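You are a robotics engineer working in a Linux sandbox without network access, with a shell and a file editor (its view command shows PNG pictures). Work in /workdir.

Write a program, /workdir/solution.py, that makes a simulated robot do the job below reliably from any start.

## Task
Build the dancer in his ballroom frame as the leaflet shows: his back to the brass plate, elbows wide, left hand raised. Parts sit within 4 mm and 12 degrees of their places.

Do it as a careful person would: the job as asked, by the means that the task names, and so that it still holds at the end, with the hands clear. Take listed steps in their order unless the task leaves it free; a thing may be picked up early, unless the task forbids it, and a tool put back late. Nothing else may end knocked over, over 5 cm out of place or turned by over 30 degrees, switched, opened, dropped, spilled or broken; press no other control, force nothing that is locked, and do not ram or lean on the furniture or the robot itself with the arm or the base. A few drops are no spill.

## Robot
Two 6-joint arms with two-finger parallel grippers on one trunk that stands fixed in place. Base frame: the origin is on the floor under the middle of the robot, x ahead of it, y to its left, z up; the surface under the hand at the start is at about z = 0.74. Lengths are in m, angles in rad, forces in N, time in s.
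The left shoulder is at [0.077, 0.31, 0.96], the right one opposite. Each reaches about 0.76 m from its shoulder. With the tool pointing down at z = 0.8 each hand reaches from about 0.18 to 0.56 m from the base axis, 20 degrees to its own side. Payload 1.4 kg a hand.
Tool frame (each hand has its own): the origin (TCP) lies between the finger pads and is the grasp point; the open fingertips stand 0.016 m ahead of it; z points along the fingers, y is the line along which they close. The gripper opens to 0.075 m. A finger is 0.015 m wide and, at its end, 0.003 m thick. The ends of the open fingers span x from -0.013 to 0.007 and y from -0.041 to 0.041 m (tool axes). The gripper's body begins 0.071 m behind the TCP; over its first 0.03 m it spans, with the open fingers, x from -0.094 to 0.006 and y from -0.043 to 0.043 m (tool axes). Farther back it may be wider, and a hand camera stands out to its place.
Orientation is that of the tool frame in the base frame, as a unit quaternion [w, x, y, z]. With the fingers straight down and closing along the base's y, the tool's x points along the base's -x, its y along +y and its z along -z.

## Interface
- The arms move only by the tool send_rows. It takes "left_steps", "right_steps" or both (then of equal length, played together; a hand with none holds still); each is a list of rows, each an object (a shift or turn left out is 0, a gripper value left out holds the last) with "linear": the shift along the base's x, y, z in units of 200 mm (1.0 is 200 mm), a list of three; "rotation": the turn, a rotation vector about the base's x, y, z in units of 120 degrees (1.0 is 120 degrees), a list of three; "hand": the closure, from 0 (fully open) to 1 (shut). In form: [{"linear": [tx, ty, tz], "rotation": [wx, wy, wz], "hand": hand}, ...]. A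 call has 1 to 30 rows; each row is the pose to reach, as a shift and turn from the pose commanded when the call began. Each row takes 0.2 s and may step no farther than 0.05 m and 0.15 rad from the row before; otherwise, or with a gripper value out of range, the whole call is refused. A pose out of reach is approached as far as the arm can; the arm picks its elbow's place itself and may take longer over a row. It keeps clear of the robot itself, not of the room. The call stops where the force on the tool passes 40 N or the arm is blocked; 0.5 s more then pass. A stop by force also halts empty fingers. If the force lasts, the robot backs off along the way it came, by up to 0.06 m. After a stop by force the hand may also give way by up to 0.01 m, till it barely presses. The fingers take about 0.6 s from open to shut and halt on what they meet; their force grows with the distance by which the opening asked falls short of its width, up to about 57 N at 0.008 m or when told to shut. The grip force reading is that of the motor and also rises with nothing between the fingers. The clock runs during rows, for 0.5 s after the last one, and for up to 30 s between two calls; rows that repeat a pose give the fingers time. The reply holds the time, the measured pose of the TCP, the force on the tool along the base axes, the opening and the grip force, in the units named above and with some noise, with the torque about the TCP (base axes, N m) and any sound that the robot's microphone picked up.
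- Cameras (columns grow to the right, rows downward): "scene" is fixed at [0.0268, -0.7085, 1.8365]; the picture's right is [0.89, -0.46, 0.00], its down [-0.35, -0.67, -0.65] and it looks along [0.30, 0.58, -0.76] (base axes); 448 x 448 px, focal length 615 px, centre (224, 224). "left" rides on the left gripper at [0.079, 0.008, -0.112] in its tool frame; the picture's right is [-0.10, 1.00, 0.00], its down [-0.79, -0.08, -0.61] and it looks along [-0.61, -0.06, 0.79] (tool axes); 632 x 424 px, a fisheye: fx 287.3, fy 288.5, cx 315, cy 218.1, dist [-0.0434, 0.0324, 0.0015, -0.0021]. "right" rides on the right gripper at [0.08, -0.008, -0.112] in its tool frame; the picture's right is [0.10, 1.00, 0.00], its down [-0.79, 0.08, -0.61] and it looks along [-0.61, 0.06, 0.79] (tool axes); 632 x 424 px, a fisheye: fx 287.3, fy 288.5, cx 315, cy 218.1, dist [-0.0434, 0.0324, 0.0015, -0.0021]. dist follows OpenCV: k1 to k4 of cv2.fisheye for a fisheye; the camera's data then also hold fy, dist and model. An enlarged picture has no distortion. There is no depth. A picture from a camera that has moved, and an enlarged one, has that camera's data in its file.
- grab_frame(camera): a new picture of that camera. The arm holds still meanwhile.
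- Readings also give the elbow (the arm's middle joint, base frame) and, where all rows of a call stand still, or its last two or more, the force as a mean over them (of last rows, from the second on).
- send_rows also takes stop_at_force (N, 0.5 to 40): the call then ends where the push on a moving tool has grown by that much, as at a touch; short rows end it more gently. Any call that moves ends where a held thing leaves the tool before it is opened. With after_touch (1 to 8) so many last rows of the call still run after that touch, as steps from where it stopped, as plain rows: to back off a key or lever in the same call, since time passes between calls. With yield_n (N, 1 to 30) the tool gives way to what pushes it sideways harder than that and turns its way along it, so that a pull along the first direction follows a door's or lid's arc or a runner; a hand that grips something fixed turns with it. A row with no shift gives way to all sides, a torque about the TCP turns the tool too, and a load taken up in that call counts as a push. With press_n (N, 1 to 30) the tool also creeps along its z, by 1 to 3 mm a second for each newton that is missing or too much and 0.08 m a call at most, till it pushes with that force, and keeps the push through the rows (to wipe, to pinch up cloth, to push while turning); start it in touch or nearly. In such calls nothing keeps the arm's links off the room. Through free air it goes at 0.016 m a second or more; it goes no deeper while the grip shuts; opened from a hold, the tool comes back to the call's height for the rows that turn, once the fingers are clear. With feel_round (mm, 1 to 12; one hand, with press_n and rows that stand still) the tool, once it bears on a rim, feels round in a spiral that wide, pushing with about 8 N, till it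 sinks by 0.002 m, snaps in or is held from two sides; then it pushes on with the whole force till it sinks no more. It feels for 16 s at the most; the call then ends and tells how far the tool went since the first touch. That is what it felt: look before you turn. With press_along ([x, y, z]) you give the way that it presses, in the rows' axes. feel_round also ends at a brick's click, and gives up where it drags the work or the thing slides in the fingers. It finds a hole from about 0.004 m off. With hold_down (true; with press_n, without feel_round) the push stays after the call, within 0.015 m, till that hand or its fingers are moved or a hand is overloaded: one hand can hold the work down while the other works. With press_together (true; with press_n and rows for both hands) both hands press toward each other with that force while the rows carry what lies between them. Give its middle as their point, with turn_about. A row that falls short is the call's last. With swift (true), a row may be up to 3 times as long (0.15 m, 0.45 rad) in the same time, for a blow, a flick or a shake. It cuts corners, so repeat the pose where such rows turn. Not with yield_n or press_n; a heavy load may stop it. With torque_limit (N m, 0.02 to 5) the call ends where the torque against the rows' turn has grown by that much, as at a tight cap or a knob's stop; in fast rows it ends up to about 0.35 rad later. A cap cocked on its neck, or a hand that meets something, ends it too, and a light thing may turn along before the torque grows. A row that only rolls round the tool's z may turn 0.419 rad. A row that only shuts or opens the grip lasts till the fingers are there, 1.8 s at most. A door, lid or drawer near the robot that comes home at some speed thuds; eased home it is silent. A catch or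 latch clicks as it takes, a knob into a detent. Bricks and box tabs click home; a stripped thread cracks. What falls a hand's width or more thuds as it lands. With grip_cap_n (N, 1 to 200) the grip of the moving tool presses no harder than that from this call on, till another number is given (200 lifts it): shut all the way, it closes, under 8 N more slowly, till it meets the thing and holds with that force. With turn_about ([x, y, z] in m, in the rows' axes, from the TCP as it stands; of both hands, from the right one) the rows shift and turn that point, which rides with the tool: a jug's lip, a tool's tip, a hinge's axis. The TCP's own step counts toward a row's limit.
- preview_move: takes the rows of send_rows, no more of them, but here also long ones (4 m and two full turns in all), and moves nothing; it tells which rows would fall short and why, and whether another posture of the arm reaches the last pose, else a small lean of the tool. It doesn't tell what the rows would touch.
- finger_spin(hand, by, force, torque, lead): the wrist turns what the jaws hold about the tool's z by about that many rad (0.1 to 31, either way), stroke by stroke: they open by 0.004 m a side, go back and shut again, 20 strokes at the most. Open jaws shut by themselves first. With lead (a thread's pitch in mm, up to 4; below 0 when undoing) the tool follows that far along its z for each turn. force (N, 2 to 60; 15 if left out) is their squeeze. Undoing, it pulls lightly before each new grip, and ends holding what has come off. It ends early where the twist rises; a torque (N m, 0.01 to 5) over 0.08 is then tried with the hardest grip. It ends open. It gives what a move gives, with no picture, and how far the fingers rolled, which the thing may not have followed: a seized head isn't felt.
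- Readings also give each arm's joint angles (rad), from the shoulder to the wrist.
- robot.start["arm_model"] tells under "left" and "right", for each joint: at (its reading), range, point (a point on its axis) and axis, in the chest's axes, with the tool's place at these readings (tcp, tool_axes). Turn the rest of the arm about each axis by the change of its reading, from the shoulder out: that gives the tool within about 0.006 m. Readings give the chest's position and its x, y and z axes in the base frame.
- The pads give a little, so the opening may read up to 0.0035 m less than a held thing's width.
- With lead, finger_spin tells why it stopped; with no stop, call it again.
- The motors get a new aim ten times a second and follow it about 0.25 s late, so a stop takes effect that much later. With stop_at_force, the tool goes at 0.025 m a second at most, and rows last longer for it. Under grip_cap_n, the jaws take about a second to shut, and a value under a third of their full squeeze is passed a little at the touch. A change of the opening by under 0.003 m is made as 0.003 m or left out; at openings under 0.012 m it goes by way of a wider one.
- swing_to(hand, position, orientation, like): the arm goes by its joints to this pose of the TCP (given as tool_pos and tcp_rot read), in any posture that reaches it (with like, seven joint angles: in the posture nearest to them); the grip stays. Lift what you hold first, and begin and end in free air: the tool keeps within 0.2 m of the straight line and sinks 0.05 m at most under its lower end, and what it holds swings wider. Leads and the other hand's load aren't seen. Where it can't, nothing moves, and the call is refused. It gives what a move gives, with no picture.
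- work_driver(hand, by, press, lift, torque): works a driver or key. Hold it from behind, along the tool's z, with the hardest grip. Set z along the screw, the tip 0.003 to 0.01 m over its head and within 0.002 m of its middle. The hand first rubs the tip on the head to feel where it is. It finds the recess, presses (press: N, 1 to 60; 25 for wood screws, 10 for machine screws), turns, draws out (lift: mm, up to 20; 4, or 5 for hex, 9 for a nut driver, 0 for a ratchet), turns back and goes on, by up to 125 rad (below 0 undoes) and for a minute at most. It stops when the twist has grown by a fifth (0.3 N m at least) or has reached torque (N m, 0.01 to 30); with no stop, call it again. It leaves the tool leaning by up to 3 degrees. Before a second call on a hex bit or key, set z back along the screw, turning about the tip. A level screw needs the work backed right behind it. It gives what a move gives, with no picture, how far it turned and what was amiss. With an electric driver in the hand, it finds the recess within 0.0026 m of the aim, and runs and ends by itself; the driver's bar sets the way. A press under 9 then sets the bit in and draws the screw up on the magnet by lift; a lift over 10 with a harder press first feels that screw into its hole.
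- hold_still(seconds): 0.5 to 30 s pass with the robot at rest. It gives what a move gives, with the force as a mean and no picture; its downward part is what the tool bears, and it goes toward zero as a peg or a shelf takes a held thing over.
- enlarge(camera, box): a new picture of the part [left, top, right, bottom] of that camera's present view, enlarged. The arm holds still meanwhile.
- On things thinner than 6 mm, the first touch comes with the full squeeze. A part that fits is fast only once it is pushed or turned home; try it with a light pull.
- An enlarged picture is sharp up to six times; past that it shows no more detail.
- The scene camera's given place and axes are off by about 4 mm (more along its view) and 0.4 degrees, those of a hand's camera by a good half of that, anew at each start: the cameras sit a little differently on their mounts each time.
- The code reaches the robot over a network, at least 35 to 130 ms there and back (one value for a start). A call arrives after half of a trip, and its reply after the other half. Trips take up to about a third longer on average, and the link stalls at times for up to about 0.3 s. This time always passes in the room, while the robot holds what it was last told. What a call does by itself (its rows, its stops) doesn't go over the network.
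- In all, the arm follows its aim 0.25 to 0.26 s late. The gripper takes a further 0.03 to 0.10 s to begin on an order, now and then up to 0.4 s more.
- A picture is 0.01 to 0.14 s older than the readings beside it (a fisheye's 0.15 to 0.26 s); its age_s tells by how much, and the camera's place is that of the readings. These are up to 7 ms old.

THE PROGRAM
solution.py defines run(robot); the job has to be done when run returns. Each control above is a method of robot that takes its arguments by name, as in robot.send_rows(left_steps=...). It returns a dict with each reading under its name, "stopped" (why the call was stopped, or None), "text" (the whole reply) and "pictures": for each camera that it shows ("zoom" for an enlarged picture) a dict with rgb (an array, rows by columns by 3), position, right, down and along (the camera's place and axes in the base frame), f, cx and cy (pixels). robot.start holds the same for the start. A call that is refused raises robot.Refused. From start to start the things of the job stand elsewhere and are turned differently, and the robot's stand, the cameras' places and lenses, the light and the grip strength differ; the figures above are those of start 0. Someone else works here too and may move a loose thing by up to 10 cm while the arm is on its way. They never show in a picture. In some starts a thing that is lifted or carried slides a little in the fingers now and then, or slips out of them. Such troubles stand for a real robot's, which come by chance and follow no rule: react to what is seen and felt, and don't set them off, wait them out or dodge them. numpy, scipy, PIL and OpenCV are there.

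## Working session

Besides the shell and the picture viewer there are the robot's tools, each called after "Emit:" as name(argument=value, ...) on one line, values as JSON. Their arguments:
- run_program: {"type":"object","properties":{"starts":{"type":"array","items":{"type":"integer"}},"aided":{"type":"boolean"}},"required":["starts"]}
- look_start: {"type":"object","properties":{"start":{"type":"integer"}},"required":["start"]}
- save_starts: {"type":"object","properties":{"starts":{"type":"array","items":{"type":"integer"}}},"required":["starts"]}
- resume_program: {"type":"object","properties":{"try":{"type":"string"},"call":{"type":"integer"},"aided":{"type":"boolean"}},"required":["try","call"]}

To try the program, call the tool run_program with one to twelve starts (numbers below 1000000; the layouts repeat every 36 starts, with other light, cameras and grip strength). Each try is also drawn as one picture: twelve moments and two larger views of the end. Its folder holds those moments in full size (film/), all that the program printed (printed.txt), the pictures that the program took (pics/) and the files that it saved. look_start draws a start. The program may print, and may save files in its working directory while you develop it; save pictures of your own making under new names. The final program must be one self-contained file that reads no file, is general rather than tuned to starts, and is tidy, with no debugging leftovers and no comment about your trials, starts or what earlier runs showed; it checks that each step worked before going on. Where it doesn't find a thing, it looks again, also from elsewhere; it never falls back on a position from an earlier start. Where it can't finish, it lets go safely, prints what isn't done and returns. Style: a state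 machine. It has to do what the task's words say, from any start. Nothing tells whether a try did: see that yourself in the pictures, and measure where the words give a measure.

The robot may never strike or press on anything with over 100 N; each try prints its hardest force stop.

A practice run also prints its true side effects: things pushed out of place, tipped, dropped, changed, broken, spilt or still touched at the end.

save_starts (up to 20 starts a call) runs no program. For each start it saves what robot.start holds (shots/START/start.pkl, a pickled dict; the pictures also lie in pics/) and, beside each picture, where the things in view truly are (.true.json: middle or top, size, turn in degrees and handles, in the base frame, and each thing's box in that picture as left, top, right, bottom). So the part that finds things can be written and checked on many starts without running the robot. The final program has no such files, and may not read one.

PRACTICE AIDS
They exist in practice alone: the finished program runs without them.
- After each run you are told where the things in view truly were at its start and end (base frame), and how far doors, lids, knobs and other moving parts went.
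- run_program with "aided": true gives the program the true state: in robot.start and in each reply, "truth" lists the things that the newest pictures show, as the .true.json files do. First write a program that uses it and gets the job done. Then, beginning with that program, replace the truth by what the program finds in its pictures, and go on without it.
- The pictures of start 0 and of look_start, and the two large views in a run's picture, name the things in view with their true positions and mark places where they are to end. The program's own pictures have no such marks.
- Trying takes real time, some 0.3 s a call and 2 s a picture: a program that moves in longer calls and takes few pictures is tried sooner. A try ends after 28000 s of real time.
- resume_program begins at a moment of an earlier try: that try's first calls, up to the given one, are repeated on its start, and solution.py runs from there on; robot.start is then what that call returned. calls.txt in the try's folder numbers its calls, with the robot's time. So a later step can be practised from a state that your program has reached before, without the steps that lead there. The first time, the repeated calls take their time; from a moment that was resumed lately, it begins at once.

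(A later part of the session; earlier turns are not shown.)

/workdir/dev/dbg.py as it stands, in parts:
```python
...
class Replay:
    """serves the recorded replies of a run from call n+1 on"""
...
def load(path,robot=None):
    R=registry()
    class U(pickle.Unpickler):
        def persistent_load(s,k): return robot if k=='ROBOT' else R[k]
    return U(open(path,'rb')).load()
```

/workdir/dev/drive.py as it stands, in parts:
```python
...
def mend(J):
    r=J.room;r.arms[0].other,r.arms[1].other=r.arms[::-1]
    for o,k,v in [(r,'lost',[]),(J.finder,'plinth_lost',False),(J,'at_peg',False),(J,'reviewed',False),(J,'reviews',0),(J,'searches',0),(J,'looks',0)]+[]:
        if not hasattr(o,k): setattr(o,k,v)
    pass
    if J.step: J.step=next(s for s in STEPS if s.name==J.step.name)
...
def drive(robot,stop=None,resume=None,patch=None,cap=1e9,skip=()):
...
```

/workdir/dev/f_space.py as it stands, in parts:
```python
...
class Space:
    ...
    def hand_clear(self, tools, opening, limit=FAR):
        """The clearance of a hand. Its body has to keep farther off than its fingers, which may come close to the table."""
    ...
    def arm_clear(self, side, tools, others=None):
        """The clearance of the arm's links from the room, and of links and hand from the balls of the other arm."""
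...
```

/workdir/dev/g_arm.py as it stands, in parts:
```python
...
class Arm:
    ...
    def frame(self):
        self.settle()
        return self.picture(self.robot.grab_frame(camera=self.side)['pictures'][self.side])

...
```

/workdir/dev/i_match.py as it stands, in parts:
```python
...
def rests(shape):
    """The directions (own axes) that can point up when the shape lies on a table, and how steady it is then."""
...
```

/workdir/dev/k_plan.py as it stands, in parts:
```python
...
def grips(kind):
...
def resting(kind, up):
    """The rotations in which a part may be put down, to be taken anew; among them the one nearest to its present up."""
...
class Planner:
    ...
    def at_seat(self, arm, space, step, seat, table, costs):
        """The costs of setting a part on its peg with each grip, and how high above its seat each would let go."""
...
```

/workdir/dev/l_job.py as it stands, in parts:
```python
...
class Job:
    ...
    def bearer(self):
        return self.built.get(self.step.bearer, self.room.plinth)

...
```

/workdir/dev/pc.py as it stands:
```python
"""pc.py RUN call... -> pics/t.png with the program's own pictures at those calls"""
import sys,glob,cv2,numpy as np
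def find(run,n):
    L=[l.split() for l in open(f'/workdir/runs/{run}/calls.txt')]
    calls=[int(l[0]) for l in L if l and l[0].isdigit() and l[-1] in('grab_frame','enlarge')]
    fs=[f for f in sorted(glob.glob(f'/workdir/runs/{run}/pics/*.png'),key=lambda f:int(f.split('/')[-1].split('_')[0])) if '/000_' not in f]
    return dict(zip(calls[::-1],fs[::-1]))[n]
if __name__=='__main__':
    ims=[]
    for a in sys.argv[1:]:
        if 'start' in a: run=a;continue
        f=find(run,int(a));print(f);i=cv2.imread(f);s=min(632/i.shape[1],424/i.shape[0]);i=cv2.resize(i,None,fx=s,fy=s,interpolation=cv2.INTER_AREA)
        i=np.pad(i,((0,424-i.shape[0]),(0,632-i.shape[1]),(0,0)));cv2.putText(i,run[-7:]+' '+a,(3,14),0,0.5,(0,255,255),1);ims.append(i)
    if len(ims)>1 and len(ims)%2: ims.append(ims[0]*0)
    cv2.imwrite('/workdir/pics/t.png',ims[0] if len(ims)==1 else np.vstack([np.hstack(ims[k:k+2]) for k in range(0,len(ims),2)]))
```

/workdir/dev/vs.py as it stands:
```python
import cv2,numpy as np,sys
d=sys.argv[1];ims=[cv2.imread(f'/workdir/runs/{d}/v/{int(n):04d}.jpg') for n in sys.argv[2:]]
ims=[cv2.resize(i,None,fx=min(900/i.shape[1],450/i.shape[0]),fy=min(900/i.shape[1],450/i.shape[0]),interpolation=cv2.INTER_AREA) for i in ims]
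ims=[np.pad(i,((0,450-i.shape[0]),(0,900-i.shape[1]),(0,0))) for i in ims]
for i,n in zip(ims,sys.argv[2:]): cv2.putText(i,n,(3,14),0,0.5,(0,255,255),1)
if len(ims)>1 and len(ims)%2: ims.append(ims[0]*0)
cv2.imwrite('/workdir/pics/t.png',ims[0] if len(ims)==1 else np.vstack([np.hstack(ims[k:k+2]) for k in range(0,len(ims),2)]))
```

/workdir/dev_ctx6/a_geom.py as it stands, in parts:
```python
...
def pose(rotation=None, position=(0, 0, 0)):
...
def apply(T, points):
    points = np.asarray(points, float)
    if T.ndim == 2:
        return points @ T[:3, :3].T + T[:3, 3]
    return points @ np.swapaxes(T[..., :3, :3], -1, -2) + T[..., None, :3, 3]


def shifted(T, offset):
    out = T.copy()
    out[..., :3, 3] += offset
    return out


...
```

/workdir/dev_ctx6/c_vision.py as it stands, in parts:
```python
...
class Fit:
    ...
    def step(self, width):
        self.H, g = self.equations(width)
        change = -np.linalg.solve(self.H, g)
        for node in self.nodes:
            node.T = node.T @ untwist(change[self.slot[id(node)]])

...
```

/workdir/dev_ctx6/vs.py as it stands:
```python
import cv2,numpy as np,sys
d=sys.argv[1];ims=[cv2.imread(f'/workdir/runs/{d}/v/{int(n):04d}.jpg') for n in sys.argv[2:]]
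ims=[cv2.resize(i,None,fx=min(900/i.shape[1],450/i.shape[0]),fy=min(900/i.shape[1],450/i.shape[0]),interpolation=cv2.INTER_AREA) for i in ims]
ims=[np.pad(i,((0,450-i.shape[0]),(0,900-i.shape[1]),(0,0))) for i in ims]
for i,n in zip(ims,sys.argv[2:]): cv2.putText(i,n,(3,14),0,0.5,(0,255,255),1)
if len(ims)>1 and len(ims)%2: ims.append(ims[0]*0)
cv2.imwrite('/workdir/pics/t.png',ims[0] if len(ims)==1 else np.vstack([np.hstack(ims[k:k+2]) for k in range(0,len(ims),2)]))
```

```bash
cd /workdir/dev; cat t5.py; cat > t15.py <<'E'
import sys,time
from l_job import *
import dbg,drive
np.set_printoptions(precision=2,suppress=True,linewidth=200)
J,name=dbg.load('/workdir/runs/030_start14/ck/0546_approach.pkl');drive.mend(J)
room,P,part=J.room,J.planner,J.part
table=grips(part.kind)
space=room.space(without=[part])
seat=J.bearer.pose@J.step.seats[0]
print(seat,len(table.poses))
for arm in room.arms:
    c,r=P.at_seat(arm,space,J.step,seat,table,np.zeros(len(table.poses)))
    print(arm.side,np.isfinite(c).sum(),len(c),c.min())
    reach=np.isfinite(P.reach(arm,seat@table.poses));print('reach',reach.sum())
    t=shifted(seat,0.015*EZ)@table.poses
    hc=space.hand_clear(t,table.widths+7*MM,8*MM);ac=space.arm_clear(arm.side,t)
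    print('clear',(hc>1*MM).sum(), (reach&(hc>1*MM)).sum(),(reach&(hc>1*MM)&(ac>1*MM)).sum())
    for k in np.flatnonzero(reach&(hc>-1*MM))[:40]: print(k,table.poses[k,:3,3]*1000,table.poses[k,:3,2],table.poses[k,:3,1],'%.1f %.1f'%(hc[k]*1000,ac[k]*1000),c[k])
E
python t15.py
```

```text
import os
os.environ['OMP_NUM_THREADS']=os.environ['OPENBLAS_NUM_THREADS']='1'
from sv import *
from k_plan import *
def lean(T): return np.degrees(np.arccos(-T[2,2]))
def setq(arm,q): arm.hand.q=q;arm.hand.T=arm.hand.true(q)
for S in map(int,sys.argv[1:]):
    F=dbg.load(f'/workdir/runs/015_start{S}/room.pkl');R=F.room;P=Planner(R);built={'plinth':R.plinth};loose=list(R.parts);n=0;T0=time.time()
    print('start',S,R.plinth.pose[:2,3])
    for step in STEPS:
        o='';t=time.time();part=None
        for a in R.arms: setq(a,REST[a.side]);a.held=None
        if not [p for p in loose if p.kind==step.kind]: print('  MISSING',step.name);R.parts.append(R.add(step.kind,SHAPES[step.kind],built[step.bearer].pose@step.seat,PLAY));built[step.name]=R.parts[-1];continue
        for hop in range(5):
            plans=[P.plan(p,step,built[step.bearer]) for p in ([part] if part else loose) if p.kind==step.kind];plans=[p for p in plans if p]
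            if not plans:
                o+=' NONE';part=part or [p for p in loose if p.kind==step.kind][0];break
            pl=min(plans,key=lambda p:p.cost);part=pl.part;n+=1
            o+=f' [{pl.arm.side[0]} c{pl.cost:.1f} w{pl.width*1000:.0f} lean{lean(part.pose@pl.hold):.0f}'
            for a in R.arms: setq(a,REST[a.side]);a.held=None
            if pl.way=='table': part.put(pl.goal,R.table);o+=f'>{lean(part.pose@pl.hold):.0f} table]'
            elif pl.way=='air':
                setq(pl.arm,pl.arm.hand.joints(pl.goal@pl.hold));pl.arm.opening=pl.width-.001;part.put(pl.goal,pl.arm.hand);pl.arm.held=part;o+=f' air{pl.goal[:3,3]}]'
            else: o+=f'>{lean(built[step.bearer].pose@pl.goal@pl.hold):.0f} rel{pl.release*1000:.0f}]';break
        else: o+=' LOOP'
        part.put(built[step.bearer].pose@step.seat,R.plinth);built[step.name]=part;loose.remove(part)
        print(f'  {step.name:17s}{time.time()-t:3.0f}s',o,flush=True)
    print('transfers',n,'time',time.time()-T0)
[[ 1.   -0.08  0.    0.51]
 [ 0.08  1.    0.01  0.13]
 [-0.   -0.01  1.    0.98]
 [ 0.    0.    0.    1.  ]] 735
left 10 735 0.7925584530921099
reach 141
clear 113 14 14
214 [-2.6  -8.37  5.4 ] [ 0.87  0.   -0.5 ] [0. 1. 0.] 1.4 145.3 inf
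215 [-2.12 -8.37  6.02] [ 0.71  0.   -0.71] [0. 1. 0.] 4.0 127.3 1.5903926367781842
216 [-1.5  -8.37  6.5 ] [ 0.5   0.   -0.87] [0. 1. 0.] 4.2 84.6 2.144299781730636
262 [-6.93 -8.37  7.9 ] [ 0.87  0.   -0.5 ] [0. 1. 0.] 1.4 140.3 inf
263 [-5.66 -8.37  9.56] [ 0.71  0.   -0.71] [0. 1. 0.] 4.0 127.6 1.5756689808807003
264 [-4.   -8.37 10.83] [ 0.5   0.   -0.87] [0. 1. 0.] 5.4 84.8 2.1708838451844157
310 [-9.96 -8.37  9.65] [ 0.87  0.   -0.5 ] [0. 1. 0.] 1.4 136.9 inf
311 [-8.13 -8.37 12.03] [ 0.71  0.   -0.71] [0. 1. 0.] 4.1 127.7 1.5610732277028496
312 [-5.75 -8.37 13.86] [ 0.5   0.   -0.87] [0. 1. 0.] 5.4 85.0 2.259771941221687
357 [-9.72 -8.37 10.13] [ 0.97  0.   -0.26] [0. 1. 0.] 0.1 157.8 inf
358 [-7.78 -8.37 12.43] [ 0.87  0.   -0.5 ] [0. 1. 0.] 4.0 137.3 1.6068472246700025
359 [-5.3  -8.37 14.15] [ 0.71  0.   -0.71] [0. 1. 0.] 5.4 127.5 0.7925584530921099
360 [-2.47 -8.37 15.18] [ 0.5   0.   -0.87] [0. 1. 0.] 8.0 84.0 2.2072551273676333
407 [-10.25  -8.37   9.2 ] [ 0.71  0.   -0.71] [0. 1. 0.] 2.7 127.9 inf
408 [-8.53 -8.37 11.68] [ 0.5   0.   -0.87] [0. 1. 0.] 4.1 85.8 3.043753077305076
691 [-26.96 -24.4    6.75] [ 0.87  0.   -0.5 ] [0. 1. 0.] -0.2 143.1 inf
692 [-25.13 -24.4    9.13] [ 0.71  0.   -0.71] [0. 1. 0.] 0.3 130.8 inf
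726 [-27.25 -24.4    6.3 ] [ 0.71  0.   -0.71] [0. 1. 0.] -0.6 131.2 inf
727 [-25.53 -24.4    8.78] [ 0.5   0.   -0.87] [0. 1. 0.] 0.2 99.1 inf
right 0 735 inf
reach 52
clear 113 4 4
214 [-2.6  -8.37  5.4 ] [ 0.87  0.   -0.5 ] [0. 1. 0.] 1.4 192.5 inf
262 [-6.93 -8.37  7.9 ] [ 0.87  0.   -0.5 ] [0. 1. 0.] 1.4 193.4 inf
310 [-9.96 -8.37  9.65] [ 0.87  0.   -0.5 ] [0. 1. 0.] 1.4 194.0 inf
357 [-9.72 -8.37 10.13] [ 0.97  0.   -0.26] [0. 1. 0.] 0.1 200.9 inf
358 [-7.78 -8.37 12.43] [ 0.87  0.   -0.5 ] [0. 1. 0.] 4.0 193.1 inf
691 [-26.96 -24.4    6.75] [ 0.87  0.   -0.5 ] [0. 1. 0.] -0.2 192.0 inf
```

```bash
cd /workdir/dev; grep -n "def rests" -A28 *.py | cut -d- -f3- | head -40; cat >> t15.py <<'E'
print('-----')
print('pose',part.pose)
S=rests(part.shape);print(S)
print('resting',resting(part.kind,part.pose[2,:3])[:,2])
c,r=P.at_seat(room.arms[0],space,J.step,seat,table,np.zeros(len(table.poses)))
good=np.isfinite(c)
taking=np.array([P.taking(arm,part,table) for arm in room.arms]);print(np.isfinite(taking).sum(1))
sets=[]
for up in S:
    R=np.swapaxes(frame(up[None],[0.8,0.5,0.33]),1,2)[0]
    T=pose(R,[0,0,-(R[2]@part.shape.hull.T).min()])
    t=T@table.poses
    low=np.min([apply(t@jaw(s,table.openings),SOLID_FINGERS[s].hull)[...,2].min(1) for s in (1,-1)],0)
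    ok=(3*low+2*MM>1.5*MM)&(apply(t,PALM.hull)[...,2].min(1)>6*MM)&(t[:,2,2]<-0.6)
    sets.append(ok)
    print(up,ok.sum(),'good',(ok&good).sum(),np.sort(low[good])[::-1][:3]*1000,t[good,2,2])
print(np.array([[ (a&b).sum() for a in sets] for b in sets]))
E
python t15.py | sed -n '/-----/,$p'
```

```text
i_match.py:82:def rests(shape):
    """The directions (own axes) that can point up when the shape lies on a table, and how steady it is then."""
    cloud = np.random.default_rng(0).uniform(-1, 1, (6000, 3)) * shape.half + shape.middle
    centre = cloud[shape.depth(cloud) < 0].mean(0)
    hull, ups = ConvexHull(shape.hull), sphere(3000)
    ups = np.concatenate([-hull.equations[:, :3], ups])
    heights = -((shape.hull - centre) @ ups.T).min(0)
    found = []
    for k in np.argsort(heights[:len(hull.equations)]):
        angles = np.arccos((ups @ ups[k]).clip(-1, 1))
        if heights[k] <= heights[angles < 6 * DEG].min() + 0.1 * MM and all(ups[k] @ up < np.cos(12 * DEG) for up in found):
            found.append(ups[k])
    return np.array(found)


@functools.cache
def attitudes(shape):
    """Rotations that cover all the ways in which a shape may lie, and a bonus for the steady ones."""
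    steady, others = rests(shape), sphere(130)
    ups = np.concatenate([steady, others[(others @ steady.T).max(1) < np.cos(9 * DEG)]])
    level = np.swapaxes(frame(ups, [0.8, 0.5, 0.33]), 1, 2)
    rotations = about(2, np.arange(28) * 2 * np.pi / 28) @ level[:, None]
    return rotations.reshape(-1, 3, 3).astype(np.float32), np.repeat(np.arange(len(ups)) < len(steady), 28)


def patch(picture, centre, axes, cell, half):
    """Maps of edges by direction and of paints, across the view around a point. They are positive where they agree."""
    steps = (np.arange(4 * half + 2) - 2 * half - 0.5) * cell / 2
    pixels = picture.project(centre + steps[None, :, None] * axes[:, 0] + steps[:, None, None] * axes[:, 1])
-----
pose [[-0.57 -0.    0.82  0.55]
 [ 0.82  0.01  0.57  0.01]
 [-0.01  1.   -0.    0.76]
 [ 0.    0.    0.    1.  ]]
[[ 0.   -0.   -1.  ]
 [-0.72 -0.08  0.69]
 [ 0.    1.   -0.  ]
 [-0.93 -0.03  0.38]
 [-1.   -0.    0.01]
 [ 0.91 -0.39  0.1 ]
 [-0.37 -0.46  0.81]
 [ 0.72 -0.28 -0.64]
 [ 0.   -0.69  0.73]
 [-0.   -1.   -0.  ]]
resting [[ 0.   -0.   -1.  ]
 [-0.72 -0.08  0.69]
 [ 0.    1.   -0.  ]
 [ 0.   -0.69  0.73]]
[0 7]
[ 0. -0. -1.] 83 good 0 [ -99.3  -103.63 -104.48] [0.71 0.87 0.71 0.87 0.71 0.87 0.5  0.71 0.87 0.87]
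[-0.72 -0.08  0.69] 97 good 8 [5.4  4.84 4.63] [-1.   -0.96 -1.   -0.96 -1.   -0.96 -0.97 -1.   -0.96 -0.96]
[ 0.  1. -0.] 150 good 0 [-29.7 -29.7 -29.7] [0. 0. 0. 0. 0. 0. 0. 0. 0. 0.]
[-0.93 -0.03  0.38] 139 good 8 [5.83 4.98 4.84] [-0.92 -0.79 -0.92 -0.79 -0.92 -0.79 -0.99 -0.92 -0.79 -0.79]
[-1.   -0.    0.01] 161 good 1 [ 1.85 -1.84 -4.33] [-0.71 -0.51 -0.71 -0.51 -0.71 -0.51 -0.87 -0.71 -0.51 -0.51]
[ 0.91 -0.39  0.1 ] 36 good 0 [-32.61 -32.61 -34.45] [0.57 0.37 0.57 0.37 0.57 0.37 0.74 0.57 0.37 0.37]
[-0.37 -0.46  0.81] 48 good 0 [-0.98 -1.12 -1.57] [-0.83 -0.89 -0.83 -0.89 -0.83 -0.89 -0.72 -0.83 -0.89 -0.89]
[ 0.72 -0.28 -0.64] 94 good 0 [-61.17 -62.51 -65.73] [0.96 0.91 0.96 0.91 0.96 0.91 0.94 0.96 0.91 0.91]
[ 0.   -0.69  0.73] 30 good 0 [-6.56 -6.83 -6.85] [-0.51 -0.63 -0.51 -0.63 -0.51 -0.63 -0.36 -0.51 -0.63 -0.63]
[-0. -1. -0.] 1 good 0 [-29.7 -29.7 -29.7] [0. 0. 0. 0. 0. 0. 0. 0. 0. 0.]
[[ 83   0   0   0   7   0   0  35   0   0]
 [  0  97   0  84  64   0  28   0   6   0]
 [  0   0 150   0   0   0   0   0   0   0]
 [  0  84   0 139 118   0  24   0   3   0]
 [  7  64   0 118 161   0  16   0   0   0]
 [  0   0   0   0   0  36   0  13   0   0]
 [  0  28   0  24  16   0  48   0  21   1]
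 [ 35   0   0   0   0  13   0  94   0   0]
 [  0   6   0   3   0   0  21   0  30   1]
 [  0   0   0   0   0   0   1   0   1   1]]
```

```bash
cd /workdir/runs; sed -n '/^\[505 /,/^\[640 /p' 030_start7/log.txt | cut -c1-200 | head -60; ls 030_start7/v | tr '\n' ' ' | cut -c1-3000 | grep -o "05[0-9][0-9]" | tr '\n' ' '
```

```text
[505 t=868 real=1811 cpu=115 mem=340] CHOOSE right scapula 
[505 t=868 real=1812 cpu=116 mem=340] APPROACH left upper arm left seat c0.9 w24 rel7
   examine 2 upper arm 0.76/140 0.75/138 0.19/-93 0.64/93 0.17/-106 5 best 0.76 moved [ 0.3  0.3 -2.1 -8.8 -1.2  3.9]
[516 t=890 real=1848 cpu=118 mem=340] TAKE left upper arm 
   !! 521 send_rows stopped in row 7 (left hand): the force on the tool passed its limit at 40 N (the readings are from after the stop); the commanded pose is now the measured one []
left upper arm: the left arm stopped short: stopped in row 7 (left hand): the force on the tool passed its limit at 40 N (the readings are from after the stop); the commanded pose is now the measured 
[521 t=898 real=1861 cpu=118 mem=340] RECOVER left upper arm 
[524 t=910 real=1878 cpu=118 mem=340] CHOOSE left upper arm 
[524 t=910 real=1878 cpu=118 mem=340] APPROACH left upper arm left seat c1.2 w24 rel7
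   examine 2 upper arm 0.75/124 0.76/125 0.16/-88 0.61/72 0.17/-97 5 best 0.75 moved [ 0.3  0.  -0.1  0.1  1.7 -0.5]
[534 t=927 real=1910 cpu=120 mem=340] TAKE left upper arm 
   width 24.4 19.9 miss [-0.7  0.8 -0.5 -0.8 -0.7 -0.9]
[541 t=943 real=1936 cpu=120 mem=340] GAUGE left upper arm 
   examine 2 upper arm 0.43/11 0.43/14 0.24/-51 0.34/-13 0.19/-65 0.44/11 21 best 0.43 moved [ 1.   0.7  0.7 13.6 20.6  1.3]
left upper arm: the part is not to be seen in the fingers
[544 t=944 real=1943 cpu=121 mem=340] RECOVER left upper arm 
[549 t=959 real=1971 cpu=121 mem=340] GAUGE left upper arm 
   examine 2 upper arm 0.24/-29 0.24/-26 0.17/-61 0.40/5 0.15/-71 0.29/-12 21 best 0.40 moved [    1.4    -0.9    18.5 -3051.2  -236.8    14.4]
left upper arm: the part is not to be seen in the fingers
[551 t=959 real=1975 cpu=122 mem=340] RECOVER left upper arm 
[555 t=970 real=1994 cpu=122 mem=340] SET_ASIDE left upper arm 
[555 t=970 real=1994 cpu=123 mem=340] PUT_DOWN left upper arm left table c0.0 w21 rel0
   down [-1.7 -1.1  1.1 -3.7  4.9 -2.4]
[567 t=1002 real=2036 cpu=124 mem=340] DECIDE left upper arm 
[567 t=1002 real=2036 cpu=124 mem=340] APPROACH left upper arm left seat c1.2 w24 rel7
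   examine 2 upper arm 0.34/8 0.37/24 0.13/-120 0.41/35 0.12/-125 0.13/-68 21 best 0.81 moved [ -1.2  -2.8   1.5  -6.2  -3.2 238.3]
[578 t=1018 real=2057 cpu=125 mem=340] DECIDE left upper arm 
[578 t=1018 real=2057 cpu=126 mem=340] APPROACH left upper arm left seat c1.2 w24 rel7
   examine 2 upper arm 0.81/196 0.81/196 0.18/-109 0.68/133 0.18/-110 5 best 0.81 moved [-0.   0.3 -0.5  1.  -0.8 -0.5]
[590 t=1037 real=2080 cpu=127 mem=340] TAKE left upper arm 
   width 24.4 20.1 miss [-1.7  1.2  1.  -3.3 -4.1 -3.1]
[597 t=1052 real=2100 cpu=127 mem=340] GAUGE left upper arm 
   examine 2 upper arm 0.37/-15 0.33/-21 0.19/-54 0.38/-20 0.14/-58 0.31/-22 21 best 0.37 moved [ 0.  -0.   0.6 27.4  2.8  2. ]
left upper arm: the part is not to be seen in the fingers
[600 t=1053 real=2105 cpu=128 mem=340] RECOVER left upper arm 
[604 t=1063 real=2119 cpu=128 mem=340] GAUGE left upper arm 
   examine 2 upper arm 0.33/-19 0.41/7 0.26/-33 0.42/6 0.22/-52 0.23/-47 21 best 0.71 moved [ -0.   -1.7   0.4 -14.9 -10.8 157. ]
[606 t=1063 real=2124 cpu=129 mem=340] DECIDE left upper arm 
[606 t=1063 real=2124 cpu=129 mem=340] CARRY left upper arm left seat c3.1 w21 rel7
   peg 2 upper :0.71 plinth:0.94 waist :0.53 chest:0.65 left s:0.72 right :0.68 finger:0.89 finger:0.94 off [-0.3 -0.4 44.8  9.3 -6.  -4.5] hold [-0.3 -0.   0.3 -3.4 -1.5  1.6]
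[616 t=1084 real=2163 cpu=131 mem=340] ALIGN left upper arm 
   glided [ 0.5  0.  24.5  5.4 -6.2  1.3]
   peg 2 upper :0.69 plinth:0.95 waist :0.58 chest:0.70 left s:0.71 right :0.87 finger:0.80 finger:0.86 off [-0.5  0.3 24.6  9.  -4.7  1.2] hold [-0.2 -0.   0.3 -5.2 -0.3  4. ]
   glided [-0.5 -0.9 18.2  4.5 -4.2 -1.8]
   peg 2 upper :0.69 plinth:0.93 waist :0.63 chest:0.71 left s:0.69 right :0.68 finger:0.88 finger:0.89 off [-0.1 -1.1 18.1  7.8 -6.3 -0.1] hold [-0.2 -0.   0.4 -7.1 -1.   5.7]
[624 t=1095 real=2184 cpu=131 mem=340] THREAD left upper arm 
   tap [ 0.6 -0.8 -6.   5.3 -4.6  3. ]
   peg 2 upper :0.69 waist :0.65 chest:0.69 left s:0.66 finger:0.91 finger:0.87 off [ 0.2  0.1  9.9  6.7 -3.9  0.2] hold [-0.2  0.   0.2 -9.8  0.5  6.9]
[632 t=1114 real=2220 cpu=132 mem=340] LOWER left upper arm 
   light 20.7 10.0
   lowered [ 0.2  0.8  2.5  5.1 -3.3  3.7]
[637 t=1127 real=2244 cpu=132 mem=340] VERIFY left upper arm 
   examine 2 upper arm 0.70/124 0.72/133 0.69/123 0.22/-22 4 best 0.72 moved [ 0.3  0.   0.3  5.2 17.1 -3.6]
   verify True [ 0.9 -0.   0.5  2.8 15.5 -1.1]
   seated [ 0.1  0.3  0.1  1.4 16.8 -3.4] on plinth [ -30.5   -8.9  251.   -17.2   -2.9 2877.6]
[640 t=1128 real=2248 cpu=133 mem=340] CHOOSE left upper arm 
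0505 0516 0520 0534 0538 0563 0578 0590 0594 
```

```bash
cd /workdir/dev; python pc.py 030_start7 515 516 519 520 543 544
```

```text
/workdir/runs/030_start7/pics/567_zoom.png
/workdir/runs/030_start7/pics/568_zoom.png
/workdir/runs/030_start7/pics/571_zoom.png
/workdir/runs/030_start7/pics/572_zoom.png
/workdir/runs/030_start7/pics/596_zoom.png
/workdir/runs/030_start7/pics/597_zoom.png
```

View /workdir/pics/t.png

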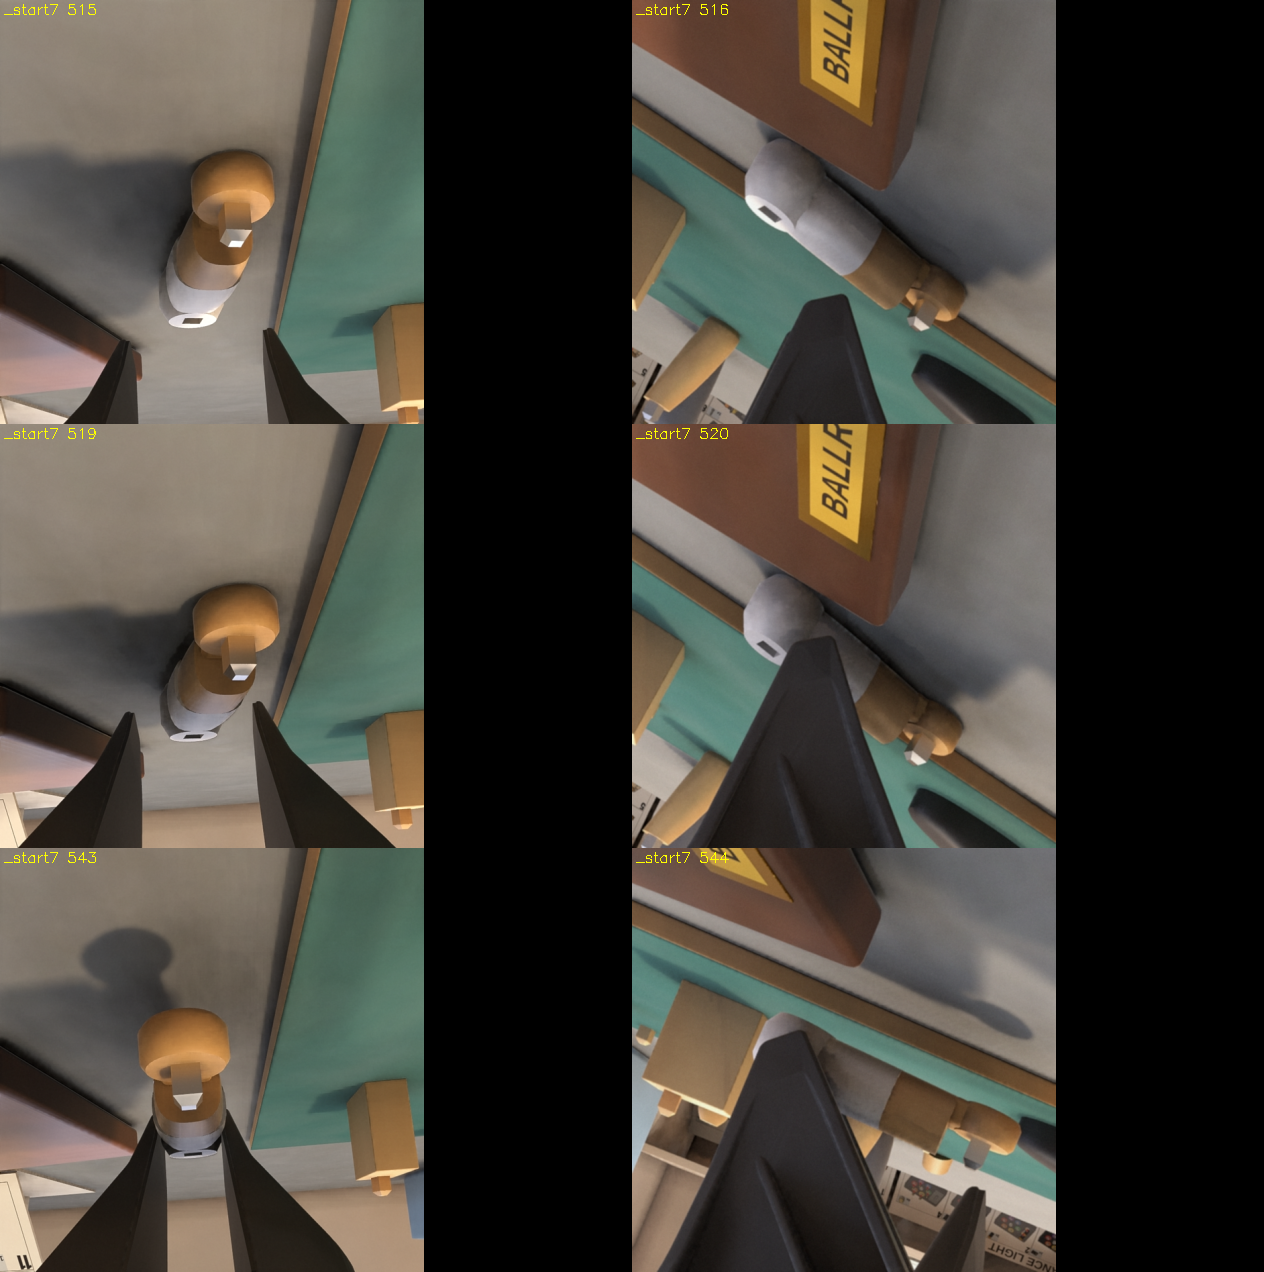

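```bash
cd /workdir/dev; cat > t16.py <<'E'
import dbg,sys,numpy as np
R=dbg.Replay(sys.argv[1]);side=sys.argv[2]
for n in range(int(sys.argv[3]),int(sys.argv[4])+1):
    name,r=R.replies[n]
    if side+'_tool_pos' in r: print(n,name,r['clock'],r[side+'_tool_pos'],r[side+'_ft_force'],r[side+'_ft_torque'],r[side+'_opening'],r[side+'_joint angles'],r['stopped'])
E
python t16.py 030_start7 left 512 542; grep -n "^52[01] " ../runs/030_start7/calls.txt; ls ../runs/030_start7; tail -5 ../runs/030_start7/printed.txt
```

```text
512 send_rows 888.6 [0.3805, 0.2082, 0.7837] [-0.2, -0.4, 0.3] [0.02, 0.03, -0.04] 0.037 [0.347, 0.267, 0.0, 2.651, -0.52, 1.775, 0.251] None
513 hold_still 889.7 [0.3805, 0.208, 0.7838] [-1.1, 0.5, 1.5] [-0.02, 0.02, 0.0] 0.037 [0.349, 0.267, 0.0, 2.651, -0.52, 1.775, 0.251] None
517 send_rows 894.5 [0.3949, 0.2072, 0.7646] [-1.5, -0.6, -0.3] [-0.01, -0.04, -0.01] 0.037 [0.339, 0.398, 0.0, 2.599, -0.595, 1.778, 0.239] None
518 hold_still 895.5 [0.395, 0.2073, 0.7647] [-0.6, -0.4, -1.9] [-0.04, -0.05, -0.02] 0.037 [0.339, 0.398, 0.0, 2.599, -0.595, 1.778, 0.239] None
521 send_rows 897.8 [0.4042, 0.2072, 0.7538] [0.2, -0.8, -0.4] [-0.01, 0.05, 0.02] 0.0369 [0.326, 0.464, 0.0, 2.557, -0.616, 1.766, 0.227] stopped in row 7 (left hand): the force on the tool passed its limit at 40 N (the readings are from after the stop); the commanded pose is now the measured one
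522 send_rows 902.0 [0.4232, 0.2023, 0.7926] [-1.2, -0.1, -0.5] [-0.02, -0.01, 0.04] 0.037 [0.323, 0.339, 0.0, 2.452, -0.377, 1.763, 0.227] None
523 send_rows 905.5 [0.2393, 0.4511, 1.0924] [2.3, 0.2, 0.2] [0.04, -0.08, 0.01] 0.037 [-0.7, -0.438, 0.0, 1.775, 1.194, 1.573, 0.002] None
524 send_rows 910.5 [0.239, 0.4511, 1.0931] [1.1, -0.5, -1.5] [0.06, -0.04, 0.09] 0.037 [-0.7, -0.44, 0.0, 1.773, 1.194, 1.573, 0.002] None
525 send_rows 911.8 [0.239, 0.4512, 1.0931] [1.6, -1.3, -1.8] [0.06, -0.07, 0.08] 0.037 [-0.7, -0.44, 0.0, 1.773, 1.194, 1.573, 0.002] None
526 send_rows 915.1 [0.3816, 0.2112, 0.804] [0.9, 0.9, 3.7] [0.0, 0.12, -0.06] 0.037 [0.339, 0.169, 0.0, 2.635, -0.408, 1.77, 0.239] None
527 hold_still 916.2 [0.3815, 0.2112, 0.8039] [1.1, -0.2, 2.6] [0.0, 0.08, -0.05] 0.037 [0.339, 0.169, 0.0, 2.635, -0.408, 1.772, 0.239] None
529 send_rows 920.2 [0.3777, 0.207, 0.7847] [-3.0, 1.6, 3.7] [0.03, 0.07, -0.04] 0.037 [0.361, 0.258, 0.0, 2.653, -0.504, 1.792, 0.258] None
530 send_rows 926.3 [0.3777, 0.2071, 0.7847] [-2.0, 0.4, 1.0] [0.02, 0.0, 0.01] 0.037 [0.361, 0.258, 0.0, 2.653, -0.504, 1.791, 0.258] None
531 hold_still 927.4 [0.3778, 0.2071, 0.7847] [-0.9, 0.5, 1.9] [0.01, 0.05, 0.03] 0.037 [0.361, 0.258, 0.0, 2.653, -0.504, 1.791, 0.258] None
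535 send_rows 932.0 [0.3938, 0.2063, 0.768] [0.5, 0.7, 0.7] [-0.02, -0.01, 0.02] 0.037 [0.344, 0.38, 0.0, 2.604, -0.585, 1.78, 0.239] None
536 hold_still 933.1 [0.3939, 0.2063, 0.768] [-0.6, 0.9, 0.0] [-0.02, 0.0, 0.0] 0.037 [0.344, 0.38, 0.0, 2.604, -0.585, 1.78, 0.239] None
539 send_rows 937.4 [0.4052, 0.2076, 0.7567] [0.0, 0.3, 0.6] [-0.01, -0.02, 0.0] 0.037 [0.326, 0.456, 0.0, 2.564, -0.625, 1.77, 0.229] None
540 send_rows 938.4 [0.4057, 0.2078, 0.757] [0.4, 0.8, -0.4] [-0.01, -0.02, 0.05] 0.0199 [0.325, 0.456, 0.0, 2.564, -0.627, 1.77, 0.229] None
541 send_rows 942.6 [0.4041, 0.2093, 0.7783] [1.3, -0.8, -1.6] [-0.04, -0.03, -0.02] 0.0199 [0.319, 0.349, 0.0, 2.555, -0.499, 1.761, 0.227] None
542 hold_still 943.7 [0.4041, 0.2093, 0.7783] [0.6, -0.2, -2.4] [0.03, 0.02, 0.01] 0.0199 [0.319, 0.349, 0.0, 2.555, -0.499, 1.761, 0.227] None
520:520 895.8 s enlarge
521:521 897.8 s send_rows
calls.txt
ck
film
film.png
glides.txt
log.txt
pics
printed.txt
replies.pkl
solution.py
start.pkl
v
```

```bash
cd /workdir/runs; grep -v "^   feel" 030_start12/log.txt | sed -n '1,/^\[609 /p' | cut -c1-170 | grep -v "found.*attempt 0" | head -90; grep "^   feel" 030_start12/log.txt | head -12
```

```text
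[0 t=0 real=0 cpu=0 mem=97] SURVEY pelvis 
    hole facing 0.81 scale 2863 sure 0.84 yaw -8.9
    hole facing 0.84 scale 2925 sure 0.81 yaw -8.7
    hole facing 0.81 scale 2865 sure 0.84 yaw -0.1
    hole facing 0.84 scale 2927 sure 0.81 yaw 0.1
   found level hand attempt 1 share 0.59 [281.7 -99.3 760. ]
    hole facing 0.55 scale 2546 sure 0.63 yaw 42.3
    hole facing 0.93 scale 2972 sure 0.68 yaw -5.9
    hole facing 0.75 scale 2889 sure 0.76 yaw -3.5
    hole facing 0.86 scale 1755 sure 0.68 yaw -3.1
    hole facing 0.55 scale 2545 sure 0.63 yaw -43.0
    hole facing 0.93 scale 2971 sure 0.68 yaw -1.4
    hole facing 0.75 scale 2887 sure 0.76 yaw 1.1
    hole facing 0.86 scale 1754 sure 0.68 yaw 1.5
   found thigh attempt 1 share 0.58 [578.  -55.3 773.2]
   found level forearm attempt 1 share 0.62 [ 577.  -139.   762.1]
   found chest attempt 2 share 0.53 [512.3 -19.  799.9]
   found waist ring attempt 2 share 0.57 [ 670.1 -258.2  781. ]
    hole facing 0.83 scale 2507 sure 0.72 yaw 2.1
    hole facing 0.75 scale 2799 sure 0.63 yaw 2.3
    hole facing 0.96 scale 2408 sure 0.62 yaw 2.5
    hole facing 0.96 scale 2269 sure 0.78 yaw 1.0
    hole facing 0.83 scale 2508 sure 0.72 yaw 0.3
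    hole facing 0.75 scale 2799 sure 0.63 yaw 0.4
    hole facing 0.96 scale 2409 sure 0.62 yaw 0.6
    hole facing 0.96 scale 2269 sure 0.78 yaw -0.9
   found neck ring attempt 3 share 0.94 [480.6 543.7 755. ]
   found upper arm attempt 3 share 0.44 [362.5 -23.  760.6]
    hole facing 0.73 scale 2950 sure 0.13 yaw -14.7
    hole facing 0.92 scale 2609 sure 0.80 yaw -3.1
    hole facing 0.90 scale 3311 sure 0.73 yaw -2.4
    hole facing 0.88 scale 3204 sure 0.84 yaw -1.5
    hole facing 0.73 scale 2950 sure 0.13 yaw -12.6
    hole facing 0.92 scale 2609 sure 0.80 yaw -0.7
    hole facing 0.90 scale 3311 sure 0.73 yaw -0.0
    hole facing 0.88 scale 3205 sure 0.84 yaw 0.9
   found shin attempt 3 share 0.49 [ 445.9 -157.   780.4]
[139 t=123 real=521 cpu=118 mem=456] SEEK pelvis 
   gone level forearm [ 580.7 -136.7  762. ]
   gone waist ring [ 673.8 -256.   781. ]
    hole facing 0.69 scale 2547 sure 0.75 yaw -1.3
    hole facing 0.87 scale 3068 sure 0.74 yaw -0.9
    hole facing 0.69 scale 2422 sure 0.81 yaw -0.8
    hole facing 0.69 scale 2547 sure 0.75 yaw -0.3
    hole facing 0.87 scale 3069 sure 0.74 yaw 0.1
    hole facing 0.69 scale 2422 sure 0.81 yaw 0.2
[302 t=288 real=850 cpu=167 mem=456] CHOOSE pelvis 
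[302 t=288 real=851 cpu=167 mem=456] APPROACH pelvis left seat c0.3 w8 rel2
   examine 2 pelvis 0.25/-23 0.41/54 0.42/47 0.33/25 0.31/29 0.38/46 18 best 0.42 moved [-4.2  1.1 -1.9 -1.1  2.   4. ]
pelvis: the part is not where it was
[313 t=337 real=893 cpu=169 mem=456] RECOVER pelvis 
[315 t=347 real=900 cpu=169 mem=456] CHOOSE pelvis 
[315 t=347 real=900 cpu=169 mem=456] SEEK pelvis 
[365 t=391 real=981 cpu=181 mem=456] CHOOSE pelvis 
[365 t=391 real=981 cpu=181 mem=456] APPROACH pelvis left seat c0.3 w8 rel2
   examine 2 pelvis 0.49/55 0.47/50 0.48/46 0.49/49 0.48/45 0.40/25 18 best 0.49 moved [-1.4  0.6  0.8 -0.4  8.8 -4. ]
[375 t=416 real=1001 cpu=183 mem=456] TAKE pelvis 
   width 8.0 7.2 miss [ 1.4  0.   0.4 -2.7  2.9  4.3]
[382 t=431 real=1013 cpu=183 mem=456] GAUGE pelvis 
   examine 2 pelvis 0.51/63 0.49/59 0.47/57 0.31/26 0.44/50 0.29/17 18 best 0.51 moved [-0.5 -0.  -0.4 -1.1 -6.6  4.4]
[385 t=432 real=1017 cpu=183 mem=456] DECIDE pelvis 
[385 t=432 real=1017 cpu=183 mem=456] CARRY pelvis left seat c0.1 w8 rel2
   peg 2 pelvis:0.50 plinth:0.65 finger:0.48 finger:0.30 off [ 0.6  2.2 42.1 -2.5  4.9  1.1] hold [ 0.1 -0.1 -0.6  2.3  7.2  0.2]
[396 t=456 real=1044 cpu=184 mem=456] ALIGN pelvis 
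   glided [ 0.2 -0.  24.6 -0.6 -2.9 -1.3]
   peg 2 pelvis:0.51 plinth:0.55 finger:0.54 finger:0.38 off [ 0.1  0.7 25.  -0.9 -1.6 -2. ] hold [ 0.  -0.1 -0.2  2.3  8.3  0.3]
   glided [-0.2  1.  16.7  4.3 -3.2 -4.6]
   peg 2 pelvis:0.47 plinth:0.54 finger:0.67 finger:0.38 off [-0.1  1.3 17.   4.3 -5.4 -5.4] hold [-0.1 -0.1 -0.   1.4  6.1 -0.3]
[404 t=465 real=1058 cpu=185 mem=456] THREAD pelvis 
   tap [ 0.1 -0.2 -6.4  2.2 -4.6 -2.7]
   peg 2 pelvis:0.45 plinth:0.54 finger:0.61 finger:0.41 off [ 0.3 -0.2  7.8  2.5 -5.1 -3.5] hold [-0.2 -0.2  0.1  0.7  6.9 -1. ]
[409 t=474 real=1071 cpu=185 mem=456] LOWER pelvis 
   light 7.6 9.1
   lowered [-0.1 -0.  -0.8 -1.4 -2.3 -2.4]
[414 t=487 real=1088 cpu=185 mem=456] VERIFY pelvis 
   examine 2 pelvis 0.48/70 0.46/62 0.47/66 0.48/70 4 best 0.48 moved [ 0.9 -0.6 -0.7 -3.5  0.4 -0.7]
   verify True [ 0.9 -0.4 -1.  -2.8 -2.4 -1.1]
   seated [ 0.4 -0.2 -1.1 -4.1 -1.8 -0.9] on plinth [  0.4  -7.7 148.4  -4.1  -1.8  -0.9]
[417 t=488 real=1091 cpu=185 mem=456] CHOOSE pelvis 
[417 t=488 real=1092 cpu=186 mem=456] APPROACH lower waist ring left seat c1.5 w33 rel13
   examine 2 waist ring 0.09/-41 0.29/-9 0.32/-7 0.21/-29 0.26/-13 0.32/-9 18 best 0.57 moved [  7.5  -0.1  -2.1  17.9 -11.9  -4.4]
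[428 t=508 real=1119 cpu=187 mem=456] DECIDE lower waist ring 
[428 t=508 real=1119 cpu=187 mem=456] APPROACH lower waist ring left seat c2.6 w33 rel13
   examine 2 waist ring 0.33/-15 0.42/2 0.41/0 0.22/-38 0.48/11 0.42/2 18 best 0.48 moved [ -1.9  -0.3   1.9 -41.4  -2.4 -17.6]
[439 t=523 real=1141 cpu=189 mem=456] TAKE lower waist ring 
   width 33.1 32.0 miss [ 0.5 -0.3  0.4 -4.3  2.1  2.5]
[446 t=538 real=1165 cpu=189 mem=456] GAUGE lower waist ring 
   examine 2 waist ring 0.58/25 0.58/25 0.25/-24 0.43/4 0.33/-6 0.33/-5 18 best 0.58 moved [-0.2 -0.1 -0.3 22.1  1.3 -0.7]
[449 t=539 real=1171 cpu=189 mem=456] DECIDE lower waist ring 
[449 t=539 real=1171 cpu=189 mem=456] CARRY lower waist ring left seat c0.6 w33 rel13
   feel [0. 0.] 0.0 1 [-0.9 -0.7  1.  -2.1  4.5 -5.1]
   feel [2. 0.] 0.0 1 [-0.7 -1.7  1.1 -6.8 10.5 -2.2]
   feel [1.  1.7] 0.0 1 [-1.1 -0.2  1.1 -9.3 13.9 -4.5]
   feel [-1.   1.7] 0.0 1 [-1.5 -0.1  1.1 -8.7  3.8  3.7]
   feel [-2.  0.] 0.0 1 [-1.4 -1.2  1.1 -5.5 -1.7  3.8]
   feel [-1.  -1.7] 0.0 1 [-1.3 -1.2  1.  -7.8  4.6 -1.3]
   feel [ 1.  -1.7] 0.0 1 [-0.2 -1.8  1.  -5.9  5.7 -1.9]
   feel [ 1.  -1.7] 1.5 1 [-1.  -1.8  1.1 -1.6  6.7 25.7]
   feel [ 1.  -1.7] 3.0 1 [-0.8 -1.9  1.1 -4.   9.4 49.3]
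   feel [ 1.  -1.7] 4.5 1 [-0.7 -2.3  1.  -5.  11.9 78.2]
   feel [ 1.  -1.7] -1.5 1 [ -0.2  -2.1   0.8  -5.7   8.6 -24.6]
   feel [ 1.  -1.7] -3.0 1 [ -0.   -2.6   0.8  -2.9   9.4 -50.7]
```

```bash
cd /workdir/dev; ls ../runs/030_start12/v | tr '\n' ' '; python vs.py 030_start12 0375 0396 0439 0460
```

```text
0375.jpg 0379.jpg 0385.jpg 0396.jpg 0400.jpg 0404.jpg 0409.jpg 0417.jpg 0428.jpg 0439.jpg 0443.jpg 0449.jpg 0460.jpg 0464.jpg 0468.jpg 0486.jpg 0518.jpg 0546.jpg 0555.jpg 0564.jpg 0568.jpg 0572.jpg 0576.jpg 0581.jpg 0590.jpg 0599.jpg 0607.jpg 0832.jpg 0847.jpg 0854.jpg 0869.jpg 0884.jpg 0896.jpg 0900.jpg 0906.jpg 0922.jpg 
```

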